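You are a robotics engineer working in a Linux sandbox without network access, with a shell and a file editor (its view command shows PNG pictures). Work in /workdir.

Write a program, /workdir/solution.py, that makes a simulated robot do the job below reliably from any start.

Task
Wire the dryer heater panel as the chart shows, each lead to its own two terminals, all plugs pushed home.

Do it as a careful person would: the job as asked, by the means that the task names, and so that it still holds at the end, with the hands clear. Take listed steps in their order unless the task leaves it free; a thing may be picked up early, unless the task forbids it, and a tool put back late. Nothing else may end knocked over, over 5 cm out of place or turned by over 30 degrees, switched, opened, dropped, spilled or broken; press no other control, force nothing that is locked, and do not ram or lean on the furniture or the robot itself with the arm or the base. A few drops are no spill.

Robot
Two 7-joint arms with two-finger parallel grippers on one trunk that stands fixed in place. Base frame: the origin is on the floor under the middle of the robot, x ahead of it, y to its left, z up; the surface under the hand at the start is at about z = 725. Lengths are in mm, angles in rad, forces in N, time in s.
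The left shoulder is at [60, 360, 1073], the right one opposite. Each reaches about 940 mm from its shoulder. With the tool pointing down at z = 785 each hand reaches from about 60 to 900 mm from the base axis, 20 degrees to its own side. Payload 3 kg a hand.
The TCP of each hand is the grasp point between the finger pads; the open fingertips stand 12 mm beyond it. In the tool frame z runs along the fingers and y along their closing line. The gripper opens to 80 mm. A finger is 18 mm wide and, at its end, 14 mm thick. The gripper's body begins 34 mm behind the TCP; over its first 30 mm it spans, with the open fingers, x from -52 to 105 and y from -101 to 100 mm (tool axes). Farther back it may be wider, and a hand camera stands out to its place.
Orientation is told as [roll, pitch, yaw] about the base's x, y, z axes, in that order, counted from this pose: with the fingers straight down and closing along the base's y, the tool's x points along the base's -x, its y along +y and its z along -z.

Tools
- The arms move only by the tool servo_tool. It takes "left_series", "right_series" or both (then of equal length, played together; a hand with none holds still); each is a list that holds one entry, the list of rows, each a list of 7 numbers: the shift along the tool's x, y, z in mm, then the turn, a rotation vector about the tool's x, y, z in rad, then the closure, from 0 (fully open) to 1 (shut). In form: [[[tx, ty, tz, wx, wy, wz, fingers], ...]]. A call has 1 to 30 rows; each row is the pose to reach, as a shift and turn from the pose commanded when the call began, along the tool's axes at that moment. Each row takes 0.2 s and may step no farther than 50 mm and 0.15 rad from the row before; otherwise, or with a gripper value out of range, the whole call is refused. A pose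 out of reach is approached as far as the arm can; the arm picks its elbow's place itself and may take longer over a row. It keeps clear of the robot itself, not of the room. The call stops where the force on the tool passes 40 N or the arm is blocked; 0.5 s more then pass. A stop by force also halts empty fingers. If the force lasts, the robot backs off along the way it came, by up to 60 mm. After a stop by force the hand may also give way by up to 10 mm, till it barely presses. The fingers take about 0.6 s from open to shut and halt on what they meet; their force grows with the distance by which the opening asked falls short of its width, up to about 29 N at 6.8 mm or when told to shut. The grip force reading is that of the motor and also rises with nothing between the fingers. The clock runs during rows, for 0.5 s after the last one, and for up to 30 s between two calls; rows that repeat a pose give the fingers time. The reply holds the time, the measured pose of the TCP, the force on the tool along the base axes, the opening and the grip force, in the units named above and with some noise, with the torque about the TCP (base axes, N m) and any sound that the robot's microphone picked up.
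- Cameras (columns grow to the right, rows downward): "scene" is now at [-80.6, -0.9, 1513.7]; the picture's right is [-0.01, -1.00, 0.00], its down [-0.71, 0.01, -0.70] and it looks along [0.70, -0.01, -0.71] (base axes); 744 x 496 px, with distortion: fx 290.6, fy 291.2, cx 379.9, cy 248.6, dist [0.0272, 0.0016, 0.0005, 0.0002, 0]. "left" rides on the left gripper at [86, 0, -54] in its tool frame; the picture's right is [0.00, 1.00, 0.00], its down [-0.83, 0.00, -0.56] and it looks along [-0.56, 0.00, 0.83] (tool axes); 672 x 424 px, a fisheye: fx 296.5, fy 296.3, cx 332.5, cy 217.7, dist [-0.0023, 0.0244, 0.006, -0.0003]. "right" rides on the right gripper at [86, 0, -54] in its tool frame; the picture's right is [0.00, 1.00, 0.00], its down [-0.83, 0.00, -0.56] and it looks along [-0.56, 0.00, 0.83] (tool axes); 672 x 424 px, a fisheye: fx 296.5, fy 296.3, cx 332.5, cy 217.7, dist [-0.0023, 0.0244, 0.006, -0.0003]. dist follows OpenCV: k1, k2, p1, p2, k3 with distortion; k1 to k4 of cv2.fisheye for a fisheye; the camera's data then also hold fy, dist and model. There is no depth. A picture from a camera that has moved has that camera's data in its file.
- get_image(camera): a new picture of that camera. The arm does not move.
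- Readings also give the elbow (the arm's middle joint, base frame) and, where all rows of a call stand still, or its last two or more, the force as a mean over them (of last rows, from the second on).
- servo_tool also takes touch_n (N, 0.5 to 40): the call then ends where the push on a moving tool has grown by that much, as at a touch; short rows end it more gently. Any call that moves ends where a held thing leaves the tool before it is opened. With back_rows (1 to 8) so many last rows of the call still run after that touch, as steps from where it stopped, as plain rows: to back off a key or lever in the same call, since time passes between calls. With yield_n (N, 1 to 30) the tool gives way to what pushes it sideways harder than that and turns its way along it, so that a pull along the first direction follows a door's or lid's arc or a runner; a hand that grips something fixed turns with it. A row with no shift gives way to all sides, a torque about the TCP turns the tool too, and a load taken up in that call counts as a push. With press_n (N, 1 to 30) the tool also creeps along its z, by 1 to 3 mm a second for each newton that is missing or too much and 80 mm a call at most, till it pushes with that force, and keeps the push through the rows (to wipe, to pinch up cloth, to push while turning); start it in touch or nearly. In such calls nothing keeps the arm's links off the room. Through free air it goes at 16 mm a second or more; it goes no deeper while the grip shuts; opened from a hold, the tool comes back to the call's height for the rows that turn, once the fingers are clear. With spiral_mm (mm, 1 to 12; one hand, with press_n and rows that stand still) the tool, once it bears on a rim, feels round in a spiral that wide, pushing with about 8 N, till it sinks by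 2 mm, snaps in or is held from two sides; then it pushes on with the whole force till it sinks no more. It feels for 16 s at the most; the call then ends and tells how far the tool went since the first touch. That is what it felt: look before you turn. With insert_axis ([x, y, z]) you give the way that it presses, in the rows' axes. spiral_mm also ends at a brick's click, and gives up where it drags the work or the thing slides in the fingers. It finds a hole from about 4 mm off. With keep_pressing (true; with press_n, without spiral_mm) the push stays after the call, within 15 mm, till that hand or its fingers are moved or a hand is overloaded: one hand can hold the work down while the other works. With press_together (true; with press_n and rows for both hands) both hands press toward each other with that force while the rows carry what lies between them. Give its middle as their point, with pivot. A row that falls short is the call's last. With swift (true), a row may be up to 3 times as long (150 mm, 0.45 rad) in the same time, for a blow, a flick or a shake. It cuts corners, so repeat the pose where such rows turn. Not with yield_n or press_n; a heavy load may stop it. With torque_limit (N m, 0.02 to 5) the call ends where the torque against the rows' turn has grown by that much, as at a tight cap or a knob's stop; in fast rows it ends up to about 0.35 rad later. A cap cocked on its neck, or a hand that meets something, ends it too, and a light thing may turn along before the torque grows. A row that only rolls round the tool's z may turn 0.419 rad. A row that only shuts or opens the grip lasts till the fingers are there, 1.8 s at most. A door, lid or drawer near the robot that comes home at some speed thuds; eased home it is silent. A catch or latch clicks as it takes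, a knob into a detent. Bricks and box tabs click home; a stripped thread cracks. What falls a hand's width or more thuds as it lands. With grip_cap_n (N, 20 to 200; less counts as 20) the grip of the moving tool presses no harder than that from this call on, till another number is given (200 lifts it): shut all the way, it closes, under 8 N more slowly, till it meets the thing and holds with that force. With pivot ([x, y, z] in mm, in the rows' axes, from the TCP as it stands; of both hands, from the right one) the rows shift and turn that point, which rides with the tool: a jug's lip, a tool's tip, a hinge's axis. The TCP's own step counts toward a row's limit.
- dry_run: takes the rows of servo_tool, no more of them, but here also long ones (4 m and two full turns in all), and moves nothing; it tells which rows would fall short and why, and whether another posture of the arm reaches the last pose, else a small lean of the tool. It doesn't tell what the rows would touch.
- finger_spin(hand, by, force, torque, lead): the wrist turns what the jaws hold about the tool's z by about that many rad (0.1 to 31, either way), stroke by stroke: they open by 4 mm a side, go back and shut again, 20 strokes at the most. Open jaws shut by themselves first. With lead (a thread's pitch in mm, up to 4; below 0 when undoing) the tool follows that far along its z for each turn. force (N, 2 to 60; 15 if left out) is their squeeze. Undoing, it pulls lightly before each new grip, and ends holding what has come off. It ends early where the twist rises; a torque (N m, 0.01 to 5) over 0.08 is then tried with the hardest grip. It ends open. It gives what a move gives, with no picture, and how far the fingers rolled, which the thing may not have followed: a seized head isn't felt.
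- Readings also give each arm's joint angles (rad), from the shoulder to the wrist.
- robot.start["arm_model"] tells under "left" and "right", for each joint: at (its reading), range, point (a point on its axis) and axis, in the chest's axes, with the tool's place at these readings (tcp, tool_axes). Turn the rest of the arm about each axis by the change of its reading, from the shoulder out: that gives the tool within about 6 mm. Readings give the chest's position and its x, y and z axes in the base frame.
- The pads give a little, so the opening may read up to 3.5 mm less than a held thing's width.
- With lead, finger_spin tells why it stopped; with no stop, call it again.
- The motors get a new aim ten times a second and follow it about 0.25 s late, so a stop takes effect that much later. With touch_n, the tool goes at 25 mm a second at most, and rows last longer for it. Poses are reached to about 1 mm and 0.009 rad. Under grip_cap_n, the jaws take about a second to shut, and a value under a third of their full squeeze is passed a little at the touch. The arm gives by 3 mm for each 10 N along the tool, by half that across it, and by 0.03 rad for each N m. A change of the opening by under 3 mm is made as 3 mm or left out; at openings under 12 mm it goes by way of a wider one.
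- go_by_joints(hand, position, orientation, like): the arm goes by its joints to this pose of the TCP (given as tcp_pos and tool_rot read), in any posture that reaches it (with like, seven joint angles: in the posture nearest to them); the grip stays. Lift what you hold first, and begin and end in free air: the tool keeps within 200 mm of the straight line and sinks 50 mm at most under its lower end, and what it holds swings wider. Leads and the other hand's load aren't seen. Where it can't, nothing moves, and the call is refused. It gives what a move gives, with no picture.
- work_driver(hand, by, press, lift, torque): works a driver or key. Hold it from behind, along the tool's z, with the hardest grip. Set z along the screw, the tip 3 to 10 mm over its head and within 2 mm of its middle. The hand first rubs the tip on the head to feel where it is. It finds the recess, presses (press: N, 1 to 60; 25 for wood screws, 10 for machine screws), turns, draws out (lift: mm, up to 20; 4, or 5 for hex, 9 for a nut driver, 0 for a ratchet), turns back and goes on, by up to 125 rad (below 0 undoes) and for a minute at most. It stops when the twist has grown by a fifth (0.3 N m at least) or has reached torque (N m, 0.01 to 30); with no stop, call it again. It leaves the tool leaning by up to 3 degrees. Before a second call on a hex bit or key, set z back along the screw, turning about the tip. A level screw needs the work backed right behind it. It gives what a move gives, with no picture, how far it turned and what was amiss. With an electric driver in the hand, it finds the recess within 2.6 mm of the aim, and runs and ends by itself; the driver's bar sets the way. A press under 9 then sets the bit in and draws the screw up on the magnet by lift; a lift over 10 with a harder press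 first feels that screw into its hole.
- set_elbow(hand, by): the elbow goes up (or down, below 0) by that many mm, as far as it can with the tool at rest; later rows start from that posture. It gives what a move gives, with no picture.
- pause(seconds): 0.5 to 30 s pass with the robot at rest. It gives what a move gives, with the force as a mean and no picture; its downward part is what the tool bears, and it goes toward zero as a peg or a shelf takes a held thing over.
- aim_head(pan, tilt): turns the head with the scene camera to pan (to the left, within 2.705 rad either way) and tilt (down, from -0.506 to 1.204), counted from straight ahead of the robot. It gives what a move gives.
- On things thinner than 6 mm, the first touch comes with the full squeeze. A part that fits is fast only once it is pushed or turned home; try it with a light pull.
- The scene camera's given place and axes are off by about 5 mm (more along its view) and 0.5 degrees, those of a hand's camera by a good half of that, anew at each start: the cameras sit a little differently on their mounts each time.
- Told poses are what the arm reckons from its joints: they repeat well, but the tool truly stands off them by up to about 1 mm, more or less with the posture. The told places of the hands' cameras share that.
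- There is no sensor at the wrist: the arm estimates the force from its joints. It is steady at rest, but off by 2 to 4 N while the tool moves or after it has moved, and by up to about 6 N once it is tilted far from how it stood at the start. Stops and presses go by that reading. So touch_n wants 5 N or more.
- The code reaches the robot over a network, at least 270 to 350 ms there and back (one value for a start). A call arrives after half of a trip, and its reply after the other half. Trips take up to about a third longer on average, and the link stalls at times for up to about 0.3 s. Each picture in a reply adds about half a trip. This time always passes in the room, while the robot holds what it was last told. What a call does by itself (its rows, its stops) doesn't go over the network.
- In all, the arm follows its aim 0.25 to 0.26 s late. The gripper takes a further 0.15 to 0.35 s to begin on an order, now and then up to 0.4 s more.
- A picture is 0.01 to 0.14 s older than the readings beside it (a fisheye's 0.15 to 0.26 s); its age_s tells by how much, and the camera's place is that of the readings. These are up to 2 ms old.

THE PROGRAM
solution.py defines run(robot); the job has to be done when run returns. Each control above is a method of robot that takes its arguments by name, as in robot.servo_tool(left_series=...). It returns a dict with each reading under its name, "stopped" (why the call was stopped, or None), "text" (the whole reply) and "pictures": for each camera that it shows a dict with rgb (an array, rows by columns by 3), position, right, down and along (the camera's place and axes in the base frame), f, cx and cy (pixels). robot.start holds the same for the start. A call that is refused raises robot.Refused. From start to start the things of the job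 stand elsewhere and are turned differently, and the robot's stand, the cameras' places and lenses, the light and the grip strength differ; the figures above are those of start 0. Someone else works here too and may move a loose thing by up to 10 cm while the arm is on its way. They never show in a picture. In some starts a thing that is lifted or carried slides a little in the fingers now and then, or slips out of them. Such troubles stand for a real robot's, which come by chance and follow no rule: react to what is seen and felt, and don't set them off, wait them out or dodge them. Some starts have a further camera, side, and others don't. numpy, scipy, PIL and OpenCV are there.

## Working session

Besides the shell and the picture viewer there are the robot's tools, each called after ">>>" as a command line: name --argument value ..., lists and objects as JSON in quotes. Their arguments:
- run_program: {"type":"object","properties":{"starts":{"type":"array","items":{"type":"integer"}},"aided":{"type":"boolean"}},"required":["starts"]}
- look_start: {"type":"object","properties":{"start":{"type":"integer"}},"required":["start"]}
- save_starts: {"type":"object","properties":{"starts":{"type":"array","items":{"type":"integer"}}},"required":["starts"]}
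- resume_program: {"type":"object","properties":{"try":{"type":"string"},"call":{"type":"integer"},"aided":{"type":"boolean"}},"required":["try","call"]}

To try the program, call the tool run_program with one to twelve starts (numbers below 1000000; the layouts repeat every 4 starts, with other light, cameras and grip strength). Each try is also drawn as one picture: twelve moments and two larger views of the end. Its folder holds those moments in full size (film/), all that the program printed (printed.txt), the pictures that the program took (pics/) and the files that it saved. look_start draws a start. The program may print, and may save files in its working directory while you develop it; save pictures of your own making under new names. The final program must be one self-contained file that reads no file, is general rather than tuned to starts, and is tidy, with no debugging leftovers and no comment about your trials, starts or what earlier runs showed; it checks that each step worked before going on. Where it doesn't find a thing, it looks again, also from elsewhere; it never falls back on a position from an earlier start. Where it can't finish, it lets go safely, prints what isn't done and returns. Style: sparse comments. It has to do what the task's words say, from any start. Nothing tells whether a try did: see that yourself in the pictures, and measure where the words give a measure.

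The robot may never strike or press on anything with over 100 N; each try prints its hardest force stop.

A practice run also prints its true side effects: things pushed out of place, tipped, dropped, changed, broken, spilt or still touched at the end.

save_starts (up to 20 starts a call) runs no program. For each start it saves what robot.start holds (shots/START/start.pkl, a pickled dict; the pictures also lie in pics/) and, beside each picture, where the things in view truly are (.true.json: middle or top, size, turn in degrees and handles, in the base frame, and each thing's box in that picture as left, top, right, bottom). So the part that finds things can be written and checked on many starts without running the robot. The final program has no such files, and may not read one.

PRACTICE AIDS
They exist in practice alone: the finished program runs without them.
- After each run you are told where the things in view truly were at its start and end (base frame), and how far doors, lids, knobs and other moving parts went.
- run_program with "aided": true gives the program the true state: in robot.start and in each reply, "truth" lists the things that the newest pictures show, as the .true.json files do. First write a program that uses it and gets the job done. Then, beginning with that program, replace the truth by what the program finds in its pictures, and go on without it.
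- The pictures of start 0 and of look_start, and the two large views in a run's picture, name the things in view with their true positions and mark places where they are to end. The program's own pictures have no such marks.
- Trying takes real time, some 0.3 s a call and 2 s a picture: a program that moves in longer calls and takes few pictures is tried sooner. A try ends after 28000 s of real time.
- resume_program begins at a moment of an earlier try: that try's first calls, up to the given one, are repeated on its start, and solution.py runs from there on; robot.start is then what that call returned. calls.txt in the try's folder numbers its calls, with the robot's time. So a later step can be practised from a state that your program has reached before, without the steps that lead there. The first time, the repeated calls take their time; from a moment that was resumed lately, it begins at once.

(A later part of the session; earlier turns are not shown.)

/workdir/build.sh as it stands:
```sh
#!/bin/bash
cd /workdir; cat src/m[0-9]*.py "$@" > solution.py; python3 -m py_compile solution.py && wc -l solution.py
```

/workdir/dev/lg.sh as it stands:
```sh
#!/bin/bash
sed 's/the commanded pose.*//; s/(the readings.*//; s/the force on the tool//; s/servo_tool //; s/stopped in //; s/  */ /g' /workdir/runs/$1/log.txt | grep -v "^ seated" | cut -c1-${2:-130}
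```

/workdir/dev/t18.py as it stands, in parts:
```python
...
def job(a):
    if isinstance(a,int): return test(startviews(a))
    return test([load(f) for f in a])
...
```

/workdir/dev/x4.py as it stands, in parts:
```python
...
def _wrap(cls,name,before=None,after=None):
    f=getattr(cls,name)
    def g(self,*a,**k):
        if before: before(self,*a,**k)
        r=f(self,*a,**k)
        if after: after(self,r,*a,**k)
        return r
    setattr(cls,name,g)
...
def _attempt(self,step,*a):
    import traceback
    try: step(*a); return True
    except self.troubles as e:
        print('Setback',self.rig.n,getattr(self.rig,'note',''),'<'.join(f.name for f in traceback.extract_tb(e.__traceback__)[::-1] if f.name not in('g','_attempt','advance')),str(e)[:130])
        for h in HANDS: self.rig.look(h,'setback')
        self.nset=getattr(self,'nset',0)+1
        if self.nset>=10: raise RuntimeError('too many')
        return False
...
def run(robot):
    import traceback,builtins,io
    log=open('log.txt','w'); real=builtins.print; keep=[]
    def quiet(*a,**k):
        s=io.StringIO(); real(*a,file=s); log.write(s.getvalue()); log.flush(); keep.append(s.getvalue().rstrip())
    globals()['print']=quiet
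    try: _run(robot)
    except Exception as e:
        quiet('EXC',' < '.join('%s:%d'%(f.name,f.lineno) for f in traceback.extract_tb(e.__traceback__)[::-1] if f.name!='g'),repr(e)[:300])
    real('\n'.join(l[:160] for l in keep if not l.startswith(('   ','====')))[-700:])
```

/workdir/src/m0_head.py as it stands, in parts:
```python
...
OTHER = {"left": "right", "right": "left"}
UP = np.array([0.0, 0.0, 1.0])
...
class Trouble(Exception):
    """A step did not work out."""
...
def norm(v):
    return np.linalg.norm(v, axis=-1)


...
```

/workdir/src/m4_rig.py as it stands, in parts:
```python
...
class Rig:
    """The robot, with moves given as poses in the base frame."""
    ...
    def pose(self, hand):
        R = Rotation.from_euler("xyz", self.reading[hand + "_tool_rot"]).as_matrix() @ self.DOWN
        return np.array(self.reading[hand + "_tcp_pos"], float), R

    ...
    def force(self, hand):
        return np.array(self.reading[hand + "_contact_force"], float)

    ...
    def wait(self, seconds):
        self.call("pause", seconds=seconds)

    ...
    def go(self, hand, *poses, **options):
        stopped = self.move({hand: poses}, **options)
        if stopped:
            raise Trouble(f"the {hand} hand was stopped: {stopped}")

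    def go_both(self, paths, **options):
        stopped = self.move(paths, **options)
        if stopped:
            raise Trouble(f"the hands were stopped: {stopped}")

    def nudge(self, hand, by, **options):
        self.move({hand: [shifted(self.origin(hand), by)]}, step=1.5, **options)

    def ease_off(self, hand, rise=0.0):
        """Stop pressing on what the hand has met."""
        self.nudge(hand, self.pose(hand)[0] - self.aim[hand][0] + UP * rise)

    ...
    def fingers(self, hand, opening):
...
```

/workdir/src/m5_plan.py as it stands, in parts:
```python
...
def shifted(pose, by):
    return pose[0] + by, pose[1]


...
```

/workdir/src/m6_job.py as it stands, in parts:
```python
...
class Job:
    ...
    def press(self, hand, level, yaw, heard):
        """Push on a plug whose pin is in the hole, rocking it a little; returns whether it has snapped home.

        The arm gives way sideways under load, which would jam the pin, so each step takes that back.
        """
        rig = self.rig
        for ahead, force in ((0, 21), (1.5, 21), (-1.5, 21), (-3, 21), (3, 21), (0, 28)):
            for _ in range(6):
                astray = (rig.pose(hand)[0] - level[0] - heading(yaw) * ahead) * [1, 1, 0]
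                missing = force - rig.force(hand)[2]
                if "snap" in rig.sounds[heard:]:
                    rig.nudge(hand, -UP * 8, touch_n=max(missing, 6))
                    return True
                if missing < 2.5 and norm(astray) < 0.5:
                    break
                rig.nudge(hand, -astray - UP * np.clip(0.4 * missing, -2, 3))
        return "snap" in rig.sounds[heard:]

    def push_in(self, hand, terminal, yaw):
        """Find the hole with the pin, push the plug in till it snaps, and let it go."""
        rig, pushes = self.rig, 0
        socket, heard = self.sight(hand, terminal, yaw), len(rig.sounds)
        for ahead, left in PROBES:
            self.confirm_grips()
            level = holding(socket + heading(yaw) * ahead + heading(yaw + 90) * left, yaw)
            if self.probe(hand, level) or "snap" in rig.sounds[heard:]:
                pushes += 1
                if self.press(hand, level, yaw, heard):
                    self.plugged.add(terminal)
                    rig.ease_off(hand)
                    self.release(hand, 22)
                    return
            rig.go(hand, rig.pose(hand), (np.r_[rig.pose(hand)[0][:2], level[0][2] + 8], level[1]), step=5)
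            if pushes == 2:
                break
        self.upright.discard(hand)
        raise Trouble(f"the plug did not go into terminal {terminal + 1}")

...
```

>>> resume_program --try "runs/039_start106" --call 103

```text
start 106: the program ran to its end; ended at 217 s after 0 calls; force stops 1, the hardest at 40 N; side effects: heater purple lead a is still touched; heater purple lead b is still touched; heater purple lead is still touched; picture: runs/042_start106/film.png
truly, at the start (base frame, mm): red lead middle [756.0, -323.0, 729.0]; red plug middle [631.0, -273.0, 730.0], turned 160.0 degrees; red plug middle [883.0, -367.0, 730.0], turned 164.0 degrees; orange lead middle [797.0, 425.0, 728.0]; orange plug middle [662.0, 429.0, 730.0], turned -175.0 degrees; orange plug middle [932.0, 421.0, 730.0], turned 171.0 degrees; yellow lead middle [703.0, 267.0, 728.0]; yellow plug middle [570.0, 246.0, 730.0], turned -165.0 degrees; yellow plug middle [836.0, 288.0, 730.0], turned -178.0 degrees; blue lead middle [772.0, 308.0, 728.0]; blue plug middle [638.0, 325.0, 730.0], turned -180.0 degrees; blue plug middle [906.0, 292.0, 730.0], turned 167.0 degrees; purple lead middle [679.0, -211.0, 728.0]; purple plug middle [548.0, -180.0, 730.0], turned 173.0 degrees; purple plug middle [811.0, -241.0, 730.0], turned 160.0 degrees; white lead middle [773.0, -304.0, 728.0]
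truly, at the end (base frame, mm): red lead middle [756.0, -323.0, 729.0]; red plug middle [883.0, -367.0, 730.0], turned 164.0 degrees; orange lead middle [797.0, 425.0, 728.0]; orange plug middle [662.0, 429.0, 730.0], turned -175.0 degrees; yellow lead middle [703.0, 267.0, 728.0]; yellow plug middle [570.0, 246.0, 730.0], turned -165.0 degrees; yellow plug middle [836.0, 288.0, 730.0], turned -178.0 degrees; blue lead middle [772.0, 308.0, 728.0]; blue plug middle [906.0, 292.0, 730.0], turned 167.0 degrees; purple lead middle [788.0, 101.0, 870.0]; purple plug middle [790.0, 49.0, 772.0], turned 76.0 degrees; purple plug middle [755.0, 175.0, 871.0], turned 84.0 degrees; white lead middle [773.0, -304.0, 728.0]; wiring chart middle [989.0, 29.0, 861.0], turned -84.0 degrees
t: 217.1
left_tcp_pos: [754.8, 177.3, 880.9]
left_tool_rot: [0.002, -0.407, -1.393]
left_contact_force: [0.2, 1.2, -1.8]
left_wrist_torque: [-0.52, 0.03, 0.08]
left_finger_gap: 10.8
left_gripper_force: 44.7
left_joint angles: [-0.644, 1.108, 1.08, 1.599, -0.726, 0.826, -0.869]
left_elbow: [344.1, 481.9, 1179.1]
right_tcp_pos: [788.9, 45.2, 783.2]
right_tool_rot: [0.002, -0.414, 1.224]
right_contact_force: [2.1, -2.0, -1.9]
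right_wrist_torque: [0.43, 0.08, -0.03]
right_finger_gap: 11.1
right_gripper_force: 45.1
right_joint angles: [0.288, 1.262, 0.333, 0.935, -0.005, 0.686, -0.871]
right_elbow: [364.0, -242.1, 1095.0]
right joints allow a turn about the tool's z of: [3.142, -2.967]
chest position: [0.0, -0.0, 1073.2]
chest axes: [[1.0, 0.0, 0.0], [0.0, 1.0, 0.0], [0.0, 0.0, 1.0]]
heard: snap
stops so far: 1, the hardest at 40 N
stopped in row 3 (right hand): the force on the tool passed its limit at 40 N (the readings are from after the stop); the commanded pose is now the measured one
```

```bash
cd /workdir; python3 - <<'EOF'
s=open('src/m6_job.py').read()
old='''                if "snap" in rig.sounds[heard:]:
                    rig.nudge(hand, -UP * 8, touch_n=max(missing, 6))
                    return True
                if missing < 2.5 and norm(astray) < 0.5:
                    break
                rig.nudge(hand, -astray - UP * np.clip(0.4 * missing, -2, 3))
        return "snap" in rig.sounds[heard:]
'''
new='''                if "snap" in rig.sounds[heard:] or (missing < 2.5 and norm(astray) < 0.5):
                    break
                rig.nudge(hand, -astray - UP * np.clip(0.4 * missing, -2, 3))
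        return "snap" in rig.sounds[heard:]

    def firm_down(self, hand):
        """Push a plug that has snapped in to the bottom of its terminal."""
        for _ in range(7):
            missing = 21 - self.rig.force(hand)[2]
            if missing < 3:
                break
            self.rig.nudge(hand, -UP * min(0.4 * missing, 3))
        self.rig.ease_off(hand)
'''
assert old in s
s=s.replace(old,new)
old='''                    self.plugged.add(terminal)
                    rig.ease_off(hand)
'''
new='''                    self.plugged.add(terminal)
                    self.firm_down(hand)
'''
assert old in s
s=s.replace(old,new)
open('src/m6_job.py','w').write(s)
EOF
ls dev; head -50 dev/x5.py dev/x6.py dev/x7.py 2>/dev/null
```

```text
a.png
b.png
base.py
cal0.pkl
cal1.pkl
cal13.pkl
cal14.pkl
cal18.pkl
cal2.pkl
cal3.pkl
cal4.pkl
cal5.pkl
cal6.pkl
cal7.pkl
cal9.pkl
cam.py
e1.py
e2.py
e3.py
e4.py
e5.py
e6.py
e7.py
e8.py
env.py
env2.py
geo.py
kin.py
lg.sh
m3c_new.py
m5_old.py
m6_old.py
mont.py
show.py
start0.py
sv.py
t1.py
t10.py
t11.py
t12.py
t13.py
t14.py
t15.py
t16.py
t17.py
t18.py
t2.py
t3.py
t4.py
t5.py
t6.py
t7.py
t8.py
t9.py
x1.py
x2.py
x3.py
x4.py
x5.py
x6.py
x7.py
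x8.py
x9.py
==> dev/x5.py <==
def run(robot):
    job=Job(robot); rig=job.rig; job.panel=Panel([740,29,761.5],0)
    np.set_printoptions(precision=2)
    stage=job.stage()+[5,-11,8]
    def st(hand,back,up,facing,pitch):
        yaw=-facing*SIDE[hand]; return stage-heading(yaw)*back+UP*up,attitude(yaw,pitch)
    def goal(hand,tf,roll):
        yaw=-tf*SIDE[hand]; ahead,left=heading(yaw),heading(yaw+90)
        R=turn(ahead*np.radians(roll)*SIDE[hand])@attitude(yaw,64)
        return (stage-R@SEAT-left*11*SIDE[hand]*np.sign(roll),R),ahead
    Rig.call=_call
    for taker in ('left',):
      holder=OTHER[taker]
      for hs in ((35,187,90,90),(35,187,120,90),(35,187,60,90),(30,178,90,75)):
        rig.swing(holder,st(holder,*hs))
        for tf,roll in ((85,10),(85,-10),(65,10),(100,10)):
            g,ahead=goal(taker,tf,roll)
            rig.swing(taker,shifted(g,-ahead*120+UP*60)); rig.go(taker,shifted(g,-ahead*60))
            s=rig.move({taker:[shifted(g,ahead*60)]},step=8)
            print(hs,tf,roll,'margin %.0f'%((rig.pose(taker)[0]-g[0])@ahead),s and s[30:75],rig.reading[taker+'_joint angles'],rig.reading[taker+'_elbow'],rig.reading[holder+'_elbow'])
            rig.move({taker:[shifted(g,-ahead*120+UP*60)]})

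==> dev/x6.py <==
def run(robot):
    job=Job(robot); rig=job.rig; job.panel=Panel([740,29,761.5],0)
    np.set_printoptions(precision=2)
    def show(tag):
        for h in HANDS: print(tag,h,rig.pose(h)[0],rig.force(h),rig.reading[h+'_joint angles'])
    show('start'); print(robot.start['text'][-500:-200])
    rig.wait(1); show('wait')
    for h in HANDS: rig.look(h)

==> dev/x7.py <==
def run(robot):
    job=Job(robot); rig=job.rig; job.panel=Panel([740.,29.6,762.],-0.12); hand='right'; yaw=80; socket=job.panel.sockets[9]
    Rig.call=lambda self,name,**k:(setattr(self,'reply',_call(self,name,**k)),self.reply)[1]
    def inhand():
        o=rig.call('get_image',camera=hand); p,R=rig.pose(hand); T=[t for t in o['truth'] if t['name']=='blue plug']
        t=min(T,key=lambda t:norm(t['centre']-p)); d=R.T@(t['centre']-p)-SEAT
        return 'hand %.1f %.1f %.1f tilt %s gap %s'%(-.9*d[0]+.44*d[2],d[1],.44*d[0]+.9*d[2],t['tilt'],rig.gap(hand))
    print(inhand())
    for a,l in ((6,0),(3,0),(2,0),(1,0),(0,0),(-1,0),(-2,0),(-3,0),(-4,0),(-5,0),(-.8,1),(-.8,2),(-.8,3),(-.8,-2),(-.8,-3)):
        level=holding(socket+heading(yaw)*a+heading(yaw+90)*l,yaw)
        rig.go(hand,shifted(level,UP*8),step=10); rig.settle(hand,shifted(level,UP*8)); t=rig.reading['t']
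        s=rig.move({hand:[shifted(level,-UP*4)]},step=1.0,touch_n=8)
        A=np.c_[heading(yaw),heading(yaw+90),UP]
        print((a,l),bool(s),(rig.pose(hand)[0]-level[0])@A,rig.force(hand)@A,'%.1fs'%(rig.reading['t']-t),rig.sounds)
        rig.go(hand,(np.r_[rig.pose(hand)[0][:2],level[0][2]+8],level[1]),step=5)
    print(inhand())
    level=holding(socket-heading(yaw)*.8,yaw); rig.go(hand,shifted(level,UP*8),step=10); rig.settle(hand,shifted(level,UP*8))
    for d in np.arange(0,17,1.5):
        s=rig.move({hand:[shifted(level,-UP*d)]},step=1); rig.wait(.5)
        print(d,(rig.pose(hand)[0]-level[0])@A,rig.force(hand)@A,rig.sounds)
        if rig.force(hand)[2]>25: break
    print(inhand())
```

```bash
cd /workdir; cat > dev/x10.py <<'EOF'
# development only: lets a held plug go at chosen moments, to exercise the recovery steps
KINDS=['A0','G','B','F1','C','H','A1','F2','G2','L']
_F=dict(k=0,kind=None,seen=set())
def _drop(rig,h):
    print('FAULT',_F['kind'],rig.n,rig.note,h,rig.pose(h)[0]); _F['kind']=None
    rig.fingers(h,34); rig.wait(1.5); rig.fingers(h,0)
def _sched(job,colour):
    if not _F['seen']: _F['k']=int(abs(job.rig.robot.start['pictures']['scene']['f'])*1000)%len(KINDS)
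    if colour not in _F['seen']:
        _F['seen'].add(colour); _F['kind']=KINDS[_F['k']%len(KINDS)]; _F['k']+=1; _F['n']=0
_wrap(Job,'connect',_sched)
def _al(j,r,c):
    if _F['kind']=='A0':
        h=list(j.hang)[0]; j.rig.go(h,shifted(j.rig.pose(h),UP*90),step=18); _drop(j.rig,h)
_wrap(Job,'lift',None,_al)
_mv2=Rig.move
def _move2(self,paths,step=30.,**o):
    import sys
    r=_mv2(self,paths,step,**o); f=sys._getframe(1); names=[]
    while f: names.append(f.f_code.co_name); f=f.f_back
    if 'raise_to_stage' in names and _F['kind'] in ('A1','B','C'):
        _F['n']+=1
        if _F['n']=={'A1':1,'B':2,'C':3}[_F['kind']]: _drop(self,list(paths)[0]); return 'what it held left the tool'
    return r
Rig.move=_move2
_carry=Job.carry
def _carry2(j,paths):
    if _F['kind'] in ('F1','F2') and len(list(paths.values())[0])==3:
        j.rig.go_both({h:p[:2] for h,p in paths.items()},step=15); _drop(j.rig,list(paths)[_F['kind']=='F2'])
        raise Trouble('what it held left the tool')
    _carry(j,paths)
Job.carry=_carry2
def _ap(j,r,h,t,y):
    if _F['kind']=='G': _drop(j.rig,OTHER[h])
_wrap(Job,'push_in',None,_ap)
def _as(j,r,h,t,y):
    if _F['kind']=='H' or (_F['kind']=='G2' and len(j.hang)==1): _drop(j.rig,h)
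_wrap(Job,'sight',None,_as)
def _bt(j,h,c):
    if _F['kind']=='L': print('FAULT L',j.rig.n,c); _F['kind']=None; j.misses=3
_wrap(Job,'take',_bt)
EOF
sed -i 's/self.nset>=10/self.nset>=24/' dev/x4.py; sed -i 's/\[-700:\])/[-1500:])/' dev/x4.py
./build.sh src/dbg.py dev/x4.py dev/x10.py
```

```text
1554 solution.py
```

>>> run_program --starts '[40,41,42,43,44,45]' --aided true

```text
start 40: the program ran to its end; ended at 3448 s after 1859 calls; force stops 1, the hardest at 40 N; side effects: heater white lead a on the floor; heater white lead b on the floor; heater red lead a is still touched; heater red lead b is still touched; picture: runs/043_start40/film.png
truly, at the start (base frame, mm): red lead middle [766.0, -244.0, 728.0]; red plug middle [640.0, -283.0, 730.0], turned -173.0 degrees; red plug middle [882.0, -177.0, 730.0], turned -150.0 degrees; orange lead middle [742.0, 393.0, 728.0]; orange plug middle [609.0, 413.0, 730.0], turned 178.0 degrees; orange plug middle [875.0, 374.0, 730.0], turned 164.0 degrees; yellow lead middle [787.0, 302.0, 728.0]; yellow plug middle [652.0, 296.0, 730.0], turned -171.0 degrees; yellow plug middle [921.0, 309.0, 730.0], turned 176.0 degrees; blue lead middle [694.0, 272.0, 728.0]; blue plug middle [559.0, 267.0, 730.0], turned -170.0 degrees; blue plug middle [828.0, 278.0, 730.0], turned 177.0 degrees; purple lead middle [790.0, -241.0, 729.0]; purple plug middle [658.0, -212.0, 730.0], turned 160.0 degrees; purple plug middle [923.0, -261.0, 730.0], turned -174.0 degrees; white lead middle [792.0, -363.0, 728.0]
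truly, at the end (base frame, mm): red lead middle [681.0, 102.0, 876.0]; red plug middle [693.0, 156.0, 787.0], turned 10.0 degrees; red plug middle [658.0, 38.0, 868.0], turned -131.0 degrees; orange lead middle [742.0, 393.0, 728.0]; orange plug middle [609.0, 413.0, 730.0], turned 178.0 degrees; orange plug middle [875.0, 374.0, 730.0], turned 164.0 degrees; yellow lead middle [787.0, 302.0, 728.0]; yellow plug middle [652.0, 296.0, 730.0], turned -171.0 degrees; yellow plug middle [921.0, 309.0, 730.0], turned 176.0 degrees; blue lead middle [795.0, -239.0, 729.0]; blue plug middle [879.0, -274.0, 730.0], turned 162.0 degrees; blue plug middle [703.0, -294.0, 731.0], turned -177.0 degrees; purple lead middle [787.0, 99.0, 841.0]; purple plug middle [790.0, 49.0, 772.0], turned 79.0 degrees; purple plug middle [790.0, 161.0, 772.0], turned 63.0 degrees; wiring chart middle [1059.0, 63.0, 861.0], turned -85.0 degrees
etback 703 blue take no blue plug hung fit to be taken
NOHANG 758 ([604.0, -15.0, 817.0], 55)
Setback 769 blue take no blue plug hung fit to be taken
Setback 823 blue take no blue plug hung fit to be taken
Setback 863 blue take no blue plug hung fit to be taken
FAULT B 899 white right [ 569.4 -372.7 1029.3]
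Setback 902 white go<raise_to_stage the right hand was stopped: what it held left the tool
Setback 929 white find_lead<lift the white lead was not found
Setback 953 white find_lead<lift the white lead was not found
Setback 977 white find_lead<lift the white lead was not found
Setback 1001 white find_lead<lift the white lead was not found
Setback 1025 white find_lead<lift the white lead was not found
Setback 1049 white find_lead<lift the white lead was not found
Setback 1073 white find_lead<lift the white lead was not found
FAULT F1 1150 red left [690.8 164.2 941.2]
Setback 1153 red _carry2<plug_first what it held left the tool
Setback 1278 red push_in<plug_first the plug did not go into terminal 2
Setback 1426 red push_in<plug_first the plug did not go into terminal 2
Setback 1591 red push_in<plug_first the plug did not go into terminal 2
Setback 1616 red take no red plug hung fit to be taken
Setback 1638 red grasp<lift the red lead is no longer where it was
Setback 1695 red take no red plug hung fit to be taken
Setback 1857 red push_in<plug_first the plug did not go into terminal 2
EXC _attempt:1500 < connect:1371 < work:1396 < run:1403 < run:1510 RuntimeError('too many')

start 41: the program ran to its end; ended at 4737 s after 2412 calls; force stops 7, the hardest at 40 N; side effects: heater red lead a on the floor; heater red lead b on the floor; heater white lead a on the floor; heater white lead b on the floor; heater yellow lead a is still touched; heater yellow lead b is still touched; picture: runs/043_start41/film.png
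truly, at the start (base frame, mm): red lead middle [771.0, -229.0, 729.0]; red plug middle [646.0, -280.0, 730.0], turned -166.0 degrees; red plug middle [895.0, -177.0, 730.0], turned -156.0 degrees; orange lead middle [770.0, 430.0, 728.0]; orange plug middle [636.0, 444.0, 730.0], turned -180.0 degrees; orange plug middle [904.0, 416.0, 730.0], turned 167.0 degrees; yellow lead middle [689.0, 289.0, 728.0]; yellow plug middle [554.0, 296.0, 730.0], turned -177.0 degrees; yellow plug middle [823.0, 283.0, 730.0], turned 170.0 degrees; blue lead middle [754.0, 328.0, 728.0]; blue plug middle [619.0, 333.0, 730.0], turned -175.0 degrees; blue plug middle [888.0, 324.0, 730.0], turned 172.0 degrees; purple lead middle [765.0, -235.0, 728.0]; purple plug middle [632.0, -218.0, 730.0], turned -171.0 degrees; purple plug middle [898.0, -251.0, 730.0], turned 172.0 degrees; white lead middle [678.0, -359.0, 728.0]
truly, at the end (base frame, mm): red lead middle [499.0, -415.0, 4.0]; red plug middle [429.0, -379.0, 6.0], turned -60.0 degrees; red plug middle [582.0, -394.0, 6.0], turned 45.0 degrees; orange lead middle [748.0, -28.0, 830.0]; orange plug middle [790.0, -100.0, 773.0], turned 138.0 degrees; orange plug middle [690.0, 11.0, 772.0], turned -171.0 degrees; yellow lead middle [790.0, -81.0, 840.0]; yellow plug middle [759.0, -14.0, 869.0], turned -30.0 degrees; yellow plug middle [788.0, -128.0, 787.0], turned -172.0 degrees; blue lead middle [745.0, -50.0, 829.0]; blue plug middle [690.0, -101.0, 772.0], turned -69.0 degrees; blue plug middle [790.0, 11.0, 773.0], turned -116.0 degrees; purple lead middle [794.0, 98.0, 840.0]; purple plug middle [790.0, 49.0, 772.0], turned 70.0 degrees; purple plug middle [790.0, 161.0, 772.0], turned 61.0 degrees; white lead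 middle [489.0, -355.0, 4.0]
back 620 white find_lead<lift the white lead was not found
Setback 644 white find_lead<lift the white lead was not found
Setback 668 white find_lead<lift the white lead was not found
FAULT F1 748 red left [689.6 162.6 942.6]
Setback 751 red _carry2<plug_first what it held left the tool
Setback 777 red take no red plug hung fit to be taken
Setback 951 red push_in<plug_first the plug did not go into terminal 2
Setback 1090 red push_in<plug_first the plug did not go into terminal 2
Setback 1228 red push_in<plug_first the plug did not go into terminal 2
Setback 1369 red push_in<plug_first the plug did not go into terminal 2
Setback 1509 red push_in<plug_first the plug did not go into terminal 2
Setback 1643 red push_in<plug_first the plug did not go into terminal 2
FAULT C 1686 orange left [ 569.5   86.8 1030. ]
Setback 1689 orange go<raise_to_stage the left hand was stopped: what it held left the tool
FAULT H 1883 yellow right [ 791.2 -142.8  804.2]
Setback 1886 yellow confirm_grips<push_in<plug_first a plug slipped in the fingers
Setback 1911 yellow take no yellow plug hung fit to be taken
Setback 2079 yellow push_in<plug_first the plug did not go into terminal 12
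Setback 2192 yellow push_in<plug_first the plug did not go into terminal 12
Setback 2304 yellow push_in<plug_first the plug did not go into terminal 12
Setback 2410 yellow push_in<plug_first the plug did not go into terminal 12
EXC _attempt:1500 < connect:1371 < work:1396 < run:1403 < run:1510 RuntimeError('too many')

start 42: the program ran to its end; ended at 3153 s after 1711 calls; force stops 0; side effects: heater white lead a on the floor; heater white lead b on the floor; heater yellow lead a is still touched; heater yellow lead b is still touched; picture: runs/043_start42/film.png
truly, at the start (base frame, mm): red lead middle [756.0, -323.0, 729.0]; red plug middle [631.0, -273.0, 730.0], turned 160.0 degrees; red plug middle [883.0, -367.0, 730.0], turned 164.0 degrees; orange lead middle [797.0, 425.0, 728.0]; orange plug middle [662.0, 429.0, 730.0], turned -175.0 degrees; orange plug middle [932.0, 421.0, 730.0], turned 171.0 degrees; yellow lead middle [703.0, 267.0, 728.0]; yellow plug middle [570.0, 246.0, 730.0], turned -165.0 degrees; yellow plug middle [836.0, 288.0, 730.0], turned -178.0 degrees; blue lead middle [772.0, 308.0, 728.0]; blue plug middle [638.0, 325.0, 730.0], turned -180.0 degrees; blue plug middle [906.0, 292.0, 730.0], turned 167.0 degrees; purple lead middle [679.0, -211.0, 728.0]; purple plug middle [548.0, -180.0, 730.0], turned 173.0 degrees; purple plug middle [811.0, -241.0, 730.0], turned 160.0 degrees; white lead middle [773.0, -304.0, 728.0]
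truly, at the end (base frame, mm): red lead middle [617.0, -285.0, 730.0]; red plug middle [566.0, -294.0, 731.0], turned -36.0 degrees; red plug middle [622.0, -206.0, 730.0], turned 87.0 degrees; orange lead middle [753.0, -31.0, 831.0]; orange plug middle [690.0, 11.0, 774.0], turned 39.0 degrees; orange plug middle [790.0, -100.0, 773.0], turned -132.0 degrees; yellow lead middle [786.0, -89.0, 841.0]; yellow plug middle [756.0, -15.0, 870.0], turned -87.0 degrees; yellow plug middle [788.0, -129.0, 789.0], turned 178.0 degrees; blue lead middle [740.0, -39.0, 827.0]; blue plug middle [690.0, -101.0, 772.0], turned -46.0 degrees; blue plug middle [790.0, 11.0, 772.0], turned -72.0 degrees; purple lead middle [794.0, 101.0, 842.0]; purple plug middle [790.0, 49.0, 772.0], turned 70.0 degrees; purple plug middle [790.0, 161.0, 772.0], turned 62.0 degrees; white lead middle [497.0, -247.0, 4.0]
lead was not found
Setback 476 white find_lead<lift the white lead was not found
Setback 500 white find_lead<lift the white lead was not found
Setback 524 white find_lead<lift the white lead was not found
FAULT F1 604 red left [689.6 162.6 940.8]
Setback 607 red _carry2<plug_first what it held left the tool
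Setback 633 red take no red plug hung fit to be taken
Setback 677 red take no red plug hung fit to be taken
Setback 717 red take no red plug hung fit to be taken
Setback 870 red push_in<plug_first the plug did not go into terminal 2
Setback 895 red take no red plug hung fit to be taken
Setback 935 red take no red plug hung fit to be taken
Setback 956 red go<raise_to_stage the right hand was stopped: it fell short
Setback 964 red go<raise_to_stage<lay_down the right hand was stopped: it fell short
FAULT C 994 orange left [ 568.8   87.  1028.2]
Setback 997 orange go<raise_to_stage the left hand was stopped: what it held left the tool
FAULT H 1183 yellow right [ 789.9 -143.7  802.8]
Setback 1350 yellow push_in<plug_first the plug did not go into terminal 12
Setback 1371 yellow take the fingers missed the hanging plug
Setback 1522 yellow push_in<plug_first the plug did not go into terminal 12
Setback 1543 yellow take the fingers missed the hanging plug
Setback 1566 yellow take the fingers missed the hanging plug
Setback 1709 yellow push_in<plug_first the plug did not go into terminal 12
EXC _attempt:1500 < connect:1371 < work:1396 < run:1403 < run:1510 RuntimeError('too many')

start 43: the program ran to its end; ended at 2880 s after 1468 calls; force stops 1, the hardest at 40 N; side effects: heater orange lead a on the floor; heater orange lead b on the floor; heater white lead a on the floor; heater white lead b on the floor; picture: runs/043_start43/film.png
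truly, at the start (base frame, mm): red lead middle [679.0, -275.0, 728.0]; red plug middle [545.0, -266.0, 730.0], turned -177.0 degrees; red plug middle [814.0, -281.0, 730.0], turned 172.0 degrees; orange lead middle [766.0, 412.0, 728.0]; orange plug middle [635.0, 443.0, 730.0], turned 173.0 degrees; orange plug middle [898.0, 383.0, 730.0], turned 160.0 degrees; yellow lead middle [751.0, 272.0, 728.0]; yellow plug middle [620.0, 303.0, 730.0], turned 173.0 degrees; yellow plug middle [882.0, 241.0, 730.0], turned 159.0 degrees; blue lead middle [695.0, 376.0, 728.0]; blue plug middle [572.0, 431.0, 730.0], turned 164.0 degrees; blue plug middle [819.0, 323.0, 730.0], turned 151.0 degrees; purple lead middle [735.0, -226.0, 728.0]; purple plug middle [601.0, -219.0, 730.0], turned -176.0 degrees; purple plug middle [870.0, -232.0, 730.0], turned 170.0 degrees; white lead middle [707.0, -358.0, 728.0]
truly, at the end (base frame, mm): red lead middle [723.0, 99.0, 807.0]; red plug middle [690.0, 49.0, 772.0], turned 13.0 degrees; red plug middle [690.0, 161.0, 772.0], turned 113.0 degrees; orange lead middle [493.0, -211.0, 5.0]; orange plug middle [368.0, -165.0, 6.0], turned -123.0 degrees; yellow lead middle [770.0, 332.0, 737.0]; yellow plug middle [683.0, 380.0, 733.0], turned -90.0 degrees; yellow plug middle [846.0, 316.0, 731.0], turned 13.0 degrees; blue lead middle [739.0, -37.0, 821.0]; blue plug middle [689.0, -101.0, 773.0], turned -69.0 degrees; blue plug middle [790.0, 11.0, 772.0], turned -99.0 degrees; purple lead middle [785.0, 101.0, 841.0]; purple plug middle [790.0, 49.0, 772.0], turned 76.0 degrees; white lead middle [374.0, -258.0, 4.0]; white plug middle [476.0, -320.0, 5.0], turned 42.0 degrees; white plug middle [255.0, -288.0, 5.0], turned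 -58.0 degrees

Setback 551 white find_lead<lift the white lead was not found
Setback 579 white find_lead<lift the white lead was not found
FAULT F1 657 red left [689.7 162.4 941.3]
Setback 660 red _carry2<plug_first what it held left the tool
FAULT C 778 orange left [ 568.3   87.6 1029.6]
Setback 781 orange go<raise_to_stage the left hand was stopped: what it held left the tool
Setback 812 orange find_lead<lift the orange lead was not found
Setback 840 orange find_lead<lift the orange lead was not found
Setback 868 orange find_lead<lift the orange lead was not found
Setback 896 orange find_lead<lift the orange lead was not found
Setback 924 orange find_lead<lift the orange lead was not found
Setback 952 orange find_lead<lift the orange lead was not found
Setback 980 orange find_lead<lift the orange lead was not found
FAULT H 1061 yellow right [ 789.2 -143.6  803.9]
Setback 1184 yellow push_in<plug_first the plug did not go into terminal 12
Setback 1299 yellow push_in<plug_first the plug did not go into terminal 12
Setback 1324 yellow take no yellow plug hung fit to be taken
NOHANG 1363 ([535.0, 84.0, 823.0], 71)
Setback 1374 yellow take no yellow plug hung fit to be taken
Setback 1389 yellow grasp<lift the fingers missed the yellow lead
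Setback 1413 yellow grasp<lift the fingers missed the yellow lead
NOHANG 1455 ([523.0, 68.0, 842.0], 70)
Setback 1466 yellow take no yellow plug hung fit to be taken
EXC _attempt:1500 < connect:1371 < work:1396 < run:1403 < run:1510 RuntimeError('too many')

start 44: the program ran to its end; ended at 2209 s after 1214 calls; force stops 1, the hardest at 42 N; side effects: heater orange lead a on the floor; heater orange lead b on the floor; heater white lead a on the floor; heater white lead b on the floor; picture: runs/043_start44/film.png
truly, at the start (base frame, mm): red lead middle [766.0, -244.0, 728.0]; red plug middle [640.0, -283.0, 730.0], turned -173.0 degrees; red plug middle [882.0, -177.0, 730.0], turned -150.0 degrees; orange lead middle [742.0, 393.0, 728.0]; orange plug middle [609.0, 413.0, 730.0], turned 178.0 degrees; orange plug middle [875.0, 374.0, 730.0], turned 164.0 degrees; yellow lead middle [787.0, 302.0, 728.0]; yellow plug middle [652.0, 296.0, 730.0], turned -171.0 degrees; yellow plug middle [921.0, 309.0, 730.0], turned 176.0 degrees; blue lead middle [694.0, 272.0, 728.0]; blue plug middle [559.0, 267.0, 730.0], turned -170.0 degrees; blue plug middle [828.0, 278.0, 730.0], turned 177.0 degrees; purple lead middle [790.0, -241.0, 729.0]; purple plug middle [658.0, -212.0, 730.0], turned 160.0 degrees; purple plug middle [923.0, -261.0, 730.0], turned -174.0 degrees; white lead middle [792.0, -363.0, 728.0]
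truly, at the end (base frame, mm): red lead middle [820.0, -310.0, 730.0]; red plug middle [911.0, -359.0, 731.0], turned 169.0 degrees; red plug middle [699.0, -318.0, 732.0], turned 130.0 degrees; orange lead middle [525.0, -145.0, 5.0]; orange plug middle [392.0, -122.0, 5.0], turned -105.0 degrees; yellow lead middle [787.0, 302.0, 728.0]; yellow plug middle [652.0, 296.0, 730.0], turned -171.0 degrees; yellow plug middle [921.0, 309.0, 730.0], turned 176.0 degrees; blue lead middle [739.0, -34.0, 819.0]; blue plug middle [689.0, -101.0, 772.0], turned -70.0 degrees; blue plug middle [790.0, 11.0, 772.0], turned -98.0 degrees; purple lead middle [789.0, 101.0, 841.0]; purple plug middle [790.0, 49.0, 772.0], turned 70.0 degrees; purple plug middle [790.0, 161.0, 772.0], turned 61.0 degrees; white lead middle [485.0, -361.0, 4.0]; white plug middle [354.0, -334.0, 5.0], turned 164.0 degrees
und
Setback 465 white find_lead<lift the white lead was not found
Setback 489 white find_lead<lift the white lead was not found
Setback 513 white find_lead<lift the white lead was not found
Setback 537 white find_lead<lift the white lead was not found
Setback 561 white find_lead<lift the white lead was not found
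FAULT F1 638 red left [688.1 163.6 943.7]
Setback 641 red _carry2<plug_first what it held left the tool
Setback 780 red push_in<plug_first the plug did not go into terminal 2
Setback 805 red take no red plug hung fit to be taken
Setback 845 red take no red plug hung fit to be taken
Setback 885 red take no red plug hung fit to be taken
Setback 925 red take no red plug hung fit to be taken
Setback 965 red take no red plug hung fit to be taken
Setback 1005 red take no red plug hung fit to be taken
FAULT C 1038 orange left [ 568.5   88.4 1027.4]
Setback 1041 orange go<raise_to_stage the left hand was stopped: what it held left the tool
Setback 1068 orange find_lead<lift the orange lead was not found
Setback 1092 orange find_lead<lift the orange lead was not found
Setback 1116 orange find_lead<lift the orange lead was not found
Setback 1140 orange find_lead<lift the orange lead was not found
Setback 1164 orange find_lead<lift the orange lead was not found
Setback 1188 orange find_lead<lift the orange lead was not found
Setback 1212 orange find_lead<lift the orange lead was not found
EXC _attempt:1500 < connect:1371 < work:1396 < run:1403 < run:1510 RuntimeError('too many')

start 45: the program ran to its end; ended at 2878 s after 1486 calls; force stops 0; side effects: heater white lead a on the floor; heater white lead b on the floor; heater yellow lead is still touched; picture: runs/043_start45/film.png
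truly, at the start (base frame, mm): red lead middle [771.0, -229.0, 729.0]; red plug middle [646.0, -280.0, 730.0], turned -166.0 degrees; red plug middle [895.0, -177.0, 730.0], turned -156.0 degrees; orange lead middle [770.0, 429.0, 728.0]; orange plug middle [636.0, 444.0, 730.0], turned -180.0 degrees; orange plug middle [904.0, 416.0, 730.0], turned 167.0 degrees; yellow lead middle [689.0, 289.0, 728.0]; yellow plug middle [554.0, 296.0, 730.0], turned -177.0 degrees; yellow plug middle [823.0, 283.0, 730.0], turned 170.0 degrees; blue lead middle [754.0, 327.0, 728.0]; blue plug middle [619.0, 333.0, 730.0], turned -175.0 degrees; blue plug middle [889.0, 323.0, 730.0], turned 172.0 degrees; purple lead middle [765.0, -235.0, 728.0]; purple plug middle [632.0, -218.0, 730.0], turned -171.0 degrees; purple plug middle [898.0, -251.0, 730.0], turned 172.0 degrees; white lead middle [678.0, -359.0, 728.0]
truly, at the end (base frame, mm): red lead middle [545.0, -226.0, 729.0]; red plug middle [594.0, -160.0, 731.0], turned -129.0 degrees; red plug middle [589.0, -292.0, 731.0], turned -55.0 degrees; orange lead middle [755.0, -30.0, 825.0]; orange plug middle [690.0, 11.0, 772.0], turned 9.0 degrees; orange plug middle [790.0, -101.0, 772.0], turned -81.0 degrees; yellow lead middle [525.0, 336.0, 925.0]; yellow plug middle [514.0, 384.0, 979.0], turned -92.0 degrees; yellow plug middle [524.0, 343.0, 818.0], turned -143.0 degrees; blue lead middle [742.0, -42.0, 827.0]; blue plug middle [690.0, -101.0, 772.0], turned -70.0 degrees; blue plug middle [790.0, 11.0, 772.0], turned -103.0 degrees; purple lead middle [794.0, 98.0, 841.0]; purple plug middle [790.0, 49.0, 772.0], turned 75.0 degrees; purple plug middle [790.0, 161.0, 772.0], turned 76.0 degrees; white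 lead middle [474.0, -384.0, 4.0]
te lead was not found
Setback 538 white find_lead<lift the white lead was not found
FAULT F1 613 red left [689.6 162.6 941.1]
Setback 616 red _carry2<plug_first what it held left the tool
Setback 642 red take no red plug hung fit to be taken
Setback 660 red grasp<lift a finger met something above the red lead
Setback 684 red go<raise_to_stage the right hand was stopped: it fell short
Setback 690 red go<raise_to_stage the right hand was stopped: it fell short
Setback 696 red go<raise_to_stage the right hand was stopped: it fell short
Setback 702 red go<raise_to_stage the right hand was stopped: it fell short
Setback 708 red go<raise_to_stage the right hand was stopped: it fell short
Setback 716 red go<raise_to_stage<lay_down the right hand was stopped: it fell short
FAULT C 746 orange left [ 566.2   88.1 1029.4]
Setback 749 orange go<raise_to_stage the left hand was stopped: what it held left the tool
FAULT H 936 yellow right [ 789.6 -143.7  804.6]
Setback 939 yellow confirm_grips<push_in<plug_first a plug slipped in the fingers
Setback 1053 yellow push_in<plug_first the plug did not go into terminal 12
Setback 1172 yellow push_in<plug_first the plug did not go into terminal 12
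Setback 1323 yellow push_in<plug_first the plug did not go into terminal 12
Setback 1459 yellow push_in<plug_first the plug did not go into terminal 12
Setback 1484 yellow take no yellow plug hung fit to be taken
EXC _attempt:1500 < connect:1371 < work:1396 < run:1403 < run:1510 RuntimeError('too many')
```

```bash
cd /workdir; dev/lg.sh 043_start41 150 | sed -n '/FAULT F1/,/Setback 1228/p' | grep -v "^ \[" | head -60
```

```text
FAULT F1 748 red left [689.6 162.6 942.6]
Setback 751 red _carry2<plug_first what it held left the tool
 hang 766 left [-1.9 -6.2 8.8] err [-0.2 -0.3 2.8] tilt 44 [-8. 38.] [85. 80. 87.] red
Setback 777 red take no red plug hung fit to be taken
 lifted 795 right [ 704.2 -256.5 739.1] 10.1 (58, 234.0)
 hang 806 left [ 42.3 -25.1 22.6] err [0.9 2.8 1.6] tilt 56 [-4. 34.] [67. 39. 79.] red
 pushed -1.6 pitch -24.0 roll 11
 taken left ahead 1.9 left 0.8 down 3.4 tilt 56 gap 11.0
 hang 828 right [14.1 16.9 3.1] err [-0.3 -1.1 2.1] tilt 22 [ -3. -18.] [81. 68. 92.] red
 pushed 0.6 pitch -12.2 roll 11
 taken right ahead 2.5 left -0.4 down 3.4 tilt 26 gap 10.1
 hover left ahead 1.7 left 0.4 down 4.4 tilt 29 gap 11.0
 press failed 887 -0.7/-1.3 -1.1/-3.3 P36-
 pressed left ahead 5.3 left 0.3 down -2.8 tilt 71 gap 9.9
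 probes -0.7/-1.3 -1.1/-3.3 P36- 7.8/-10.6 7.5/-10.3 8.1/-10.8
 probing left ahead 4.9 left 0.5 down -2.5 tilt 71 gap 10.1
 probes -0.7/-1.3 -1.1/-3.3 P36- 7.8/-10.6 7.5/-10.3 8.1/-10.8 8.0/-10.9 8.3/-11.6 8.1/-10.9 7.6/-10.9 8.0/-10.8 8.1/-11.5 8.2/-11.1 7.8/-10.4
 probing left ahead 4.9 left 0.3 down -2.2 tilt 70 gap 10.1
Setback 951 red push_in<plug_first the plug did not go into terminal 2
 hang 965 left [ 2.8 -26.7 12.7] err [ 1.4 -0.8 4.7] tilt 70 [ 5. 35.] [75. 39. 90.] red
 pushed 2.1 pitch -24.0 roll 10
 taken left ahead 0.4 left 1.2 down 6.4 tilt 71 gap 11.0
 hover left ahead 0.5 left 0.4 down 6.3 tilt 44 gap 11.0
 press failed 1024 -4.1/-7.1 P36-
 pressed left ahead 1.6 left 0.3 down 0.1 tilt 85 gap 9.9
 probes -4.1/-7.1 P36- 7.4/-10.5 8.0/-11.2 8.1/-10.9 7.9/-10.6
 probing left ahead 1.7 left -0.0 down -0.1 tilt 84 gap 9.9
 probes -4.1/-7.1 P36- 7.4/-10.5 8.0/-11.2 8.1/-10.9 7.9/-10.6 8.0/-11.1 8.0/-11.2 7.7/-11.2 7.8/-11.0 7.9/-10.4 8.1/-11.4 8.0/-10.7 7.9/-11.2
 probing left ahead 2.2 left 0.5 down -0.8 tilt 84 gap 9.9
Setback 1090 red push_in<plug_first the plug did not go into terminal 2
 hang 1104 left [ 1.4 -34.1 8.9] err [ 1. -1.2 1.9] tilt 84 [ 5. 37.] [79. 41. 86.] red
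 pushed -1.1 pitch -24.0 roll 10
 taken left ahead -3.3 left 0.9 down 2.4 tilt 83 gap 10.1
 hover left ahead -3.1 left -0.1 down 2.3 tilt 56 gap 10.1
 press failed 1160 -8.0/-9.8 P33-
 pressed left ahead -2.0 left 0.2 down -0.8 tilt 80 gap 9.9
 probes -8.0/-9.8 P33- 8.2/-11.5 8.1/-10.9 8.0/-10.7 8.5/-11.2
 probing left ahead -1.5 left -0.3 down -0.7 tilt 79 gap 10.1
 probes -8.0/-9.8 P33- 8.2/-11.5 8.1/-10.9 8.0/-10.7 8.5/-11.2 7.9/-11.1 7.7/-10.9 8.0/-10.9 8.3/-11.1 8.5/-11.4 7.9/-11.9 8.2/-11.5 8.2/-11.2
 probing left ahead -2.1 left 0.3 down -0.7 tilt 79 gap 10.1
Setback 1228 red push_in<plug_first the plug did not go into terminal 2
```

```bash
cd /workdir; dev/lg.sh 043_start40 150 | sed -n '1,/FAULT B/p' | grep -v "^ \[" | head -70
```

```text
===== purple 30 64.4
 dragged [ 697.6 -219.7 738. ] 36.0 [ 623.7 -233.2 738. ]
 lifted 53 right [ 626. -234.5 738.8] 10.9 (58, 234.0)
FAULT A0 54 purple right [ 626. -234.6 829.1]
 lifted 72 right [ 606.4 -232.7 738.9] 10.9 (58, 234.0)
 hang 83 left [ 5.6 0.2 -3.1] err [ 1.6 -1.2 1.9] tilt 2 [-3. 5.] [97. 82. 90.] purple
 pushed 0.4 pitch 0.0 roll 13
 taken left ahead -0.8 left 0.1 down 3.5 tilt 13 gap 11.0
 hang 104 right [-1.8 5.4 -1.9] err [ 1.3 -1. 1.1] tilt 4 [-3. -2.] [93. 94. 90.] purple
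 pushed 0.0 pitch 0.0 roll 13
 taken right ahead 1.8 left -0.6 down 4.2 tilt 15 gap 11.2
 hover right ahead 1.1 left -0.4 down 3.3 tilt 2 gap 11.2
 in 129 T9 right 70.0 shift [-0.6 1.1 -0. ] end -8.4 2 0.5/-3.5 P4+
 hover left ahead 0.5 left 0.1 down 3.2 tilt 2 gap 11.0
 in 151 T8 left -90.0 shift [-0.3 -0.4 0.6] end -7.8 2 -0.7/-7.6 P0+
===== blue 170 341.1
 lifted 180 left [562.7 267.8 739.3] 10.9 (58, 234.0)
 hang 191 right [ 1.9 -9.7 -3.8] err [ 0.9 -1. 1.2] tilt 1 [ 0. -6.] [96. 89. 89.] blue
 pushed 2.9 pitch 0.0 roll 10
 pushed 4.8 pitch -2.9 roll 10
 pushed 4.9 pitch -7.7 roll 10
 taken right ahead 5.1 left -0.7 down 5.2 tilt 12 gap 11.2
 hang 219 left [ 1.8 0. -5.8] err [ 0.8 -1.4 2.2] tilt 4 [0. 6.] [96. 91. 88.] blue
 pushed -1.2 pitch 0.0 roll 10
 taken left ahead -0.7 left -0.6 down 4.3 tilt 11 gap 11.2
 hover right ahead 3.5 left 0.1 down 5.8 tilt 8 gap 11.2
 press failed 272 1.7/1.2 2.8/2.8 2.8/0.5 P21-
 pressed right ahead 7.0 left 0.3 down -7.9 tilt 21 gap 9.9
 probes 1.7/1.2 2.8/2.8 2.8/0.5 P21- -9.6/-9.6 8.1/-9.6
 probing right ahead 6.5 left -0.5 down -7.1 tilt 22 gap 9.8
 probes 1.7/1.2 2.8/2.8 2.8/0.5 P21- -9.6/-9.6 8.1/-9.6 8.2/-9.7 7.9/-9.7 7.4/-9.5 7.9/-10.1 7.7/-10.1 7.7/-10.4 -9.6/-9.6 7.8/-9.6
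 probing right ahead 6.9 left 0.2 down -7.1 tilt 23 gap 9.8
Setback 340 blue push_in<plug_first the plug did not go into terminal 10
 hang 354 right [6.1 4.6 9.4] err [ 1.1 -0.8 1.4] tilt 20 [ -2. -18.] [97. 69. 93.] blue
 pushed 2.3 pitch -12.1 roll 10
 taken right ahead 3.8 left -0.4 down 4.7 tilt 24 gap 9.9
 hover right ahead 4.3 left -0.0 down 5.2 tilt 6 gap 9.9
 in 392 T10 right 80.0 shift [-0.3 1.3 -0. ] end -6.4 3 3.3/3.2 1.9/-1.5 P4+
FAULT G 392 blue left [725. 125.8 881.8]
 hang 415 left [ 0.7 -8. 13.6] err [0.7 0.6 2.6] tilt 45 [-5. 38.] [83. 68. 93.] blue
Setback 426 blue take no blue plug hung fit to be taken
 lifted 452 right [562.2 23.9 739.9] 9.8 (58, 234.0)
 hang 461 left [-38.7 -31.1 24.6] err [ 1.3 -0.4 0.6] tilt 53 [-9. 45.] [48. 75. 87.] blue
Setback 472 blue take no blue plug hung fit to be taken
 lifted 490 right [ 758.4 -318.1 739.4] 9.9 (58, 234.0)
 hang 501 left [-28.5 -23.7 24.7] err [ 1.5 -1.1 3.7] tilt 53 [ 0. 32.] [39. 80. 83.] blue
 pushed 6.5 pitch -24.0 roll 10
 pushed 3.1 pitch -30.0 roll 10
 pushed 3.8 pitch -30.0 roll 10
 taken left ahead 0.4 left -1.2 down 4.4 tilt 55 gap 9.9
 hang 529 right [-0.8 16.8 7.7] err [ 1.3 -1.5 1.7] tilt 24 [ 13. -19.] [96. 82. 95.] blue
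 pushed 0.2 pitch -12.6 roll 10
 taken right ahead 4.0 left 0.2 down 4.7 tilt 23 gap 9.9
 hover right ahead 3.7 left -0.3 down 4.4 tilt 6 gap 9.9
 in 563 T10 right 80.0 shift [-0.2 1.4 -0.2] end -7.3 3 3.4/3.2 2.2/-1.2 P4+
 hover left ahead -0.0 left 0.2 down 5.1 tilt 22 gap 9.9
 probes 1.8/1.9 1.9/1.9 1.7/1.7 1.2/0.6 1.8/1.8 0.1/-0.0
 probing left ahead 0.2 left 0.8 down 4.8 tilt 22 gap 9.9
 probes 1.8/1.9 1.9/1.9 1.7/1.7 1.2/0.6 1.8/1.8 0.1/-0.0 1.2/1.3 1.1/1.1 1.1/1.1 1.2/1.1 1.0/0.9 1.3/1.2 1.3/1.2 1.0/1.0
 probing left ahead 0.2 left 0.4 down 4.9 tilt 24 gap 9.9
Setback 671 blue push_in<plug_second the plug did not go into terminal 5
 hang 692 left [-20.8 -21.9 21.9] err [ 0.2 -0.3 0.9] tilt 61 [-40. 29.] [70. 96. 85.] blue
Setback 703 blue take no blue plug hung fit to be taken
 lifted 733 right [ 772.8 -306.6 740. ] 10.9 (58, 234.0)
NOHANG 758 ([604.0, -15.0, 817.0], 55)
Setback 769 blue take no blue plug hung fit to be taken
 lifted 787 right [ 734.9 -314.5 739.3] 10.6 (58, 234.0)
 hang 812 left [-37.7 -33.1 16.1] err [1.3 0.6 1.1] tilt 54 [-9. 45.] [51. 76. 82.] blue
Setback 823 blue take no blue plug hung fit to be taken
 lifted 841 right [ 723. -322.5 739.1] 11.0 (58, 234.0)
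```

```bash
cd /workdir; cat > dev/st.py <<'EOF'
import sys,re,glob,numpy as np
rows=[];P=[];pushed=[]
for d in sys.argv[1:]:
    clean=True
    for l in open(d+'/log.txt'):
        if l.startswith('====='): clean=True
        if l.startswith(('FAULT','Setback')): clean=False
        if not clean: continue
        m=re.search(r'hover (\w+) ahead (\S+) left (\S+) down (\S+) tilt (\S+)',l)
        if m: rows.append([float(x) for x in m.groups()[1:]])
        m=re.search(r' P(\d+)([+-])\s*$',l)
        if m: P.append(int(m[1])*(1 if m[2]=='+' else -1))
        m=re.search(r'pushed (\S+)',l)
        if m: pushed.append(float(m[1]))
np.set_printoptions(precision=1,suppress=True,linewidth=200)
if rows:
    r=np.array(rows); print(len(r),'ahead left down tilt'); print(np.percentile(r,[0,5,25,50,75,95,100],axis=0).T); print('tilt',np.bincount(r[:,3].astype(int)))
print('press',dict(zip(*[x.tolist() for x in np.unique(P,return_counts=True)]))); print('pushed',len(pushed),np.percentile(pushed,[0,5,25,50,75,90,95,100]))
EOF
python3 dev/st.py runs/037_* runs/043_*; python3 dev/st.py runs/039_*; ls runs/043_start40 | grep -E "v0(18|19|20|21)"
```

```text
112 ahead left down tilt
[[ -2.9  -1.9  -0.3   0.8   1.8   3.7 108.6]
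 [-66.4  -1.   -0.3   0.    0.4   0.9   1.7]
 [-81.8  -0.4   2.1   2.9   3.7   5.2   6.5]
 [  0.    0.    1.    1.    2.    3.    8. ]]
tilt [24 44 29 11  2  1  0  0  1]
press {-21: 1, 1: 6, 4: 37, 5: 48, 6: 8, 7: 2, 8: 1, 9: 1, 12: 1, 14: 1, 15: 1, 17: 2, 18: 1, 19: 1, 21: 1, 22: 2}
pushed 144 [-6.7 -2.3 -0.9  0.   0.3  0.8  2.4  4.9]
press {1: 9, 4: 45, 5: 47, 6: 6, 7: 6, 8: 2, 10: 2, 13: 2, 15: 1}
pushed 121 [-2.6 -2.2 -1.1 -0.2  0.2  0.9  1.5  7. ]
v0187_right_locate.pkl
v0190_right_locate.pkl
v0191_left_locate.pkl
v0196_left_reach_for.pkl
v0202_left_reach_for.pkl
v0205_left_reach_for.pkl
v0207_right_taken.pkl
v0215_left_locate.pkl
v0218_left_locate.pkl
v0219_right_locate.pkl
```

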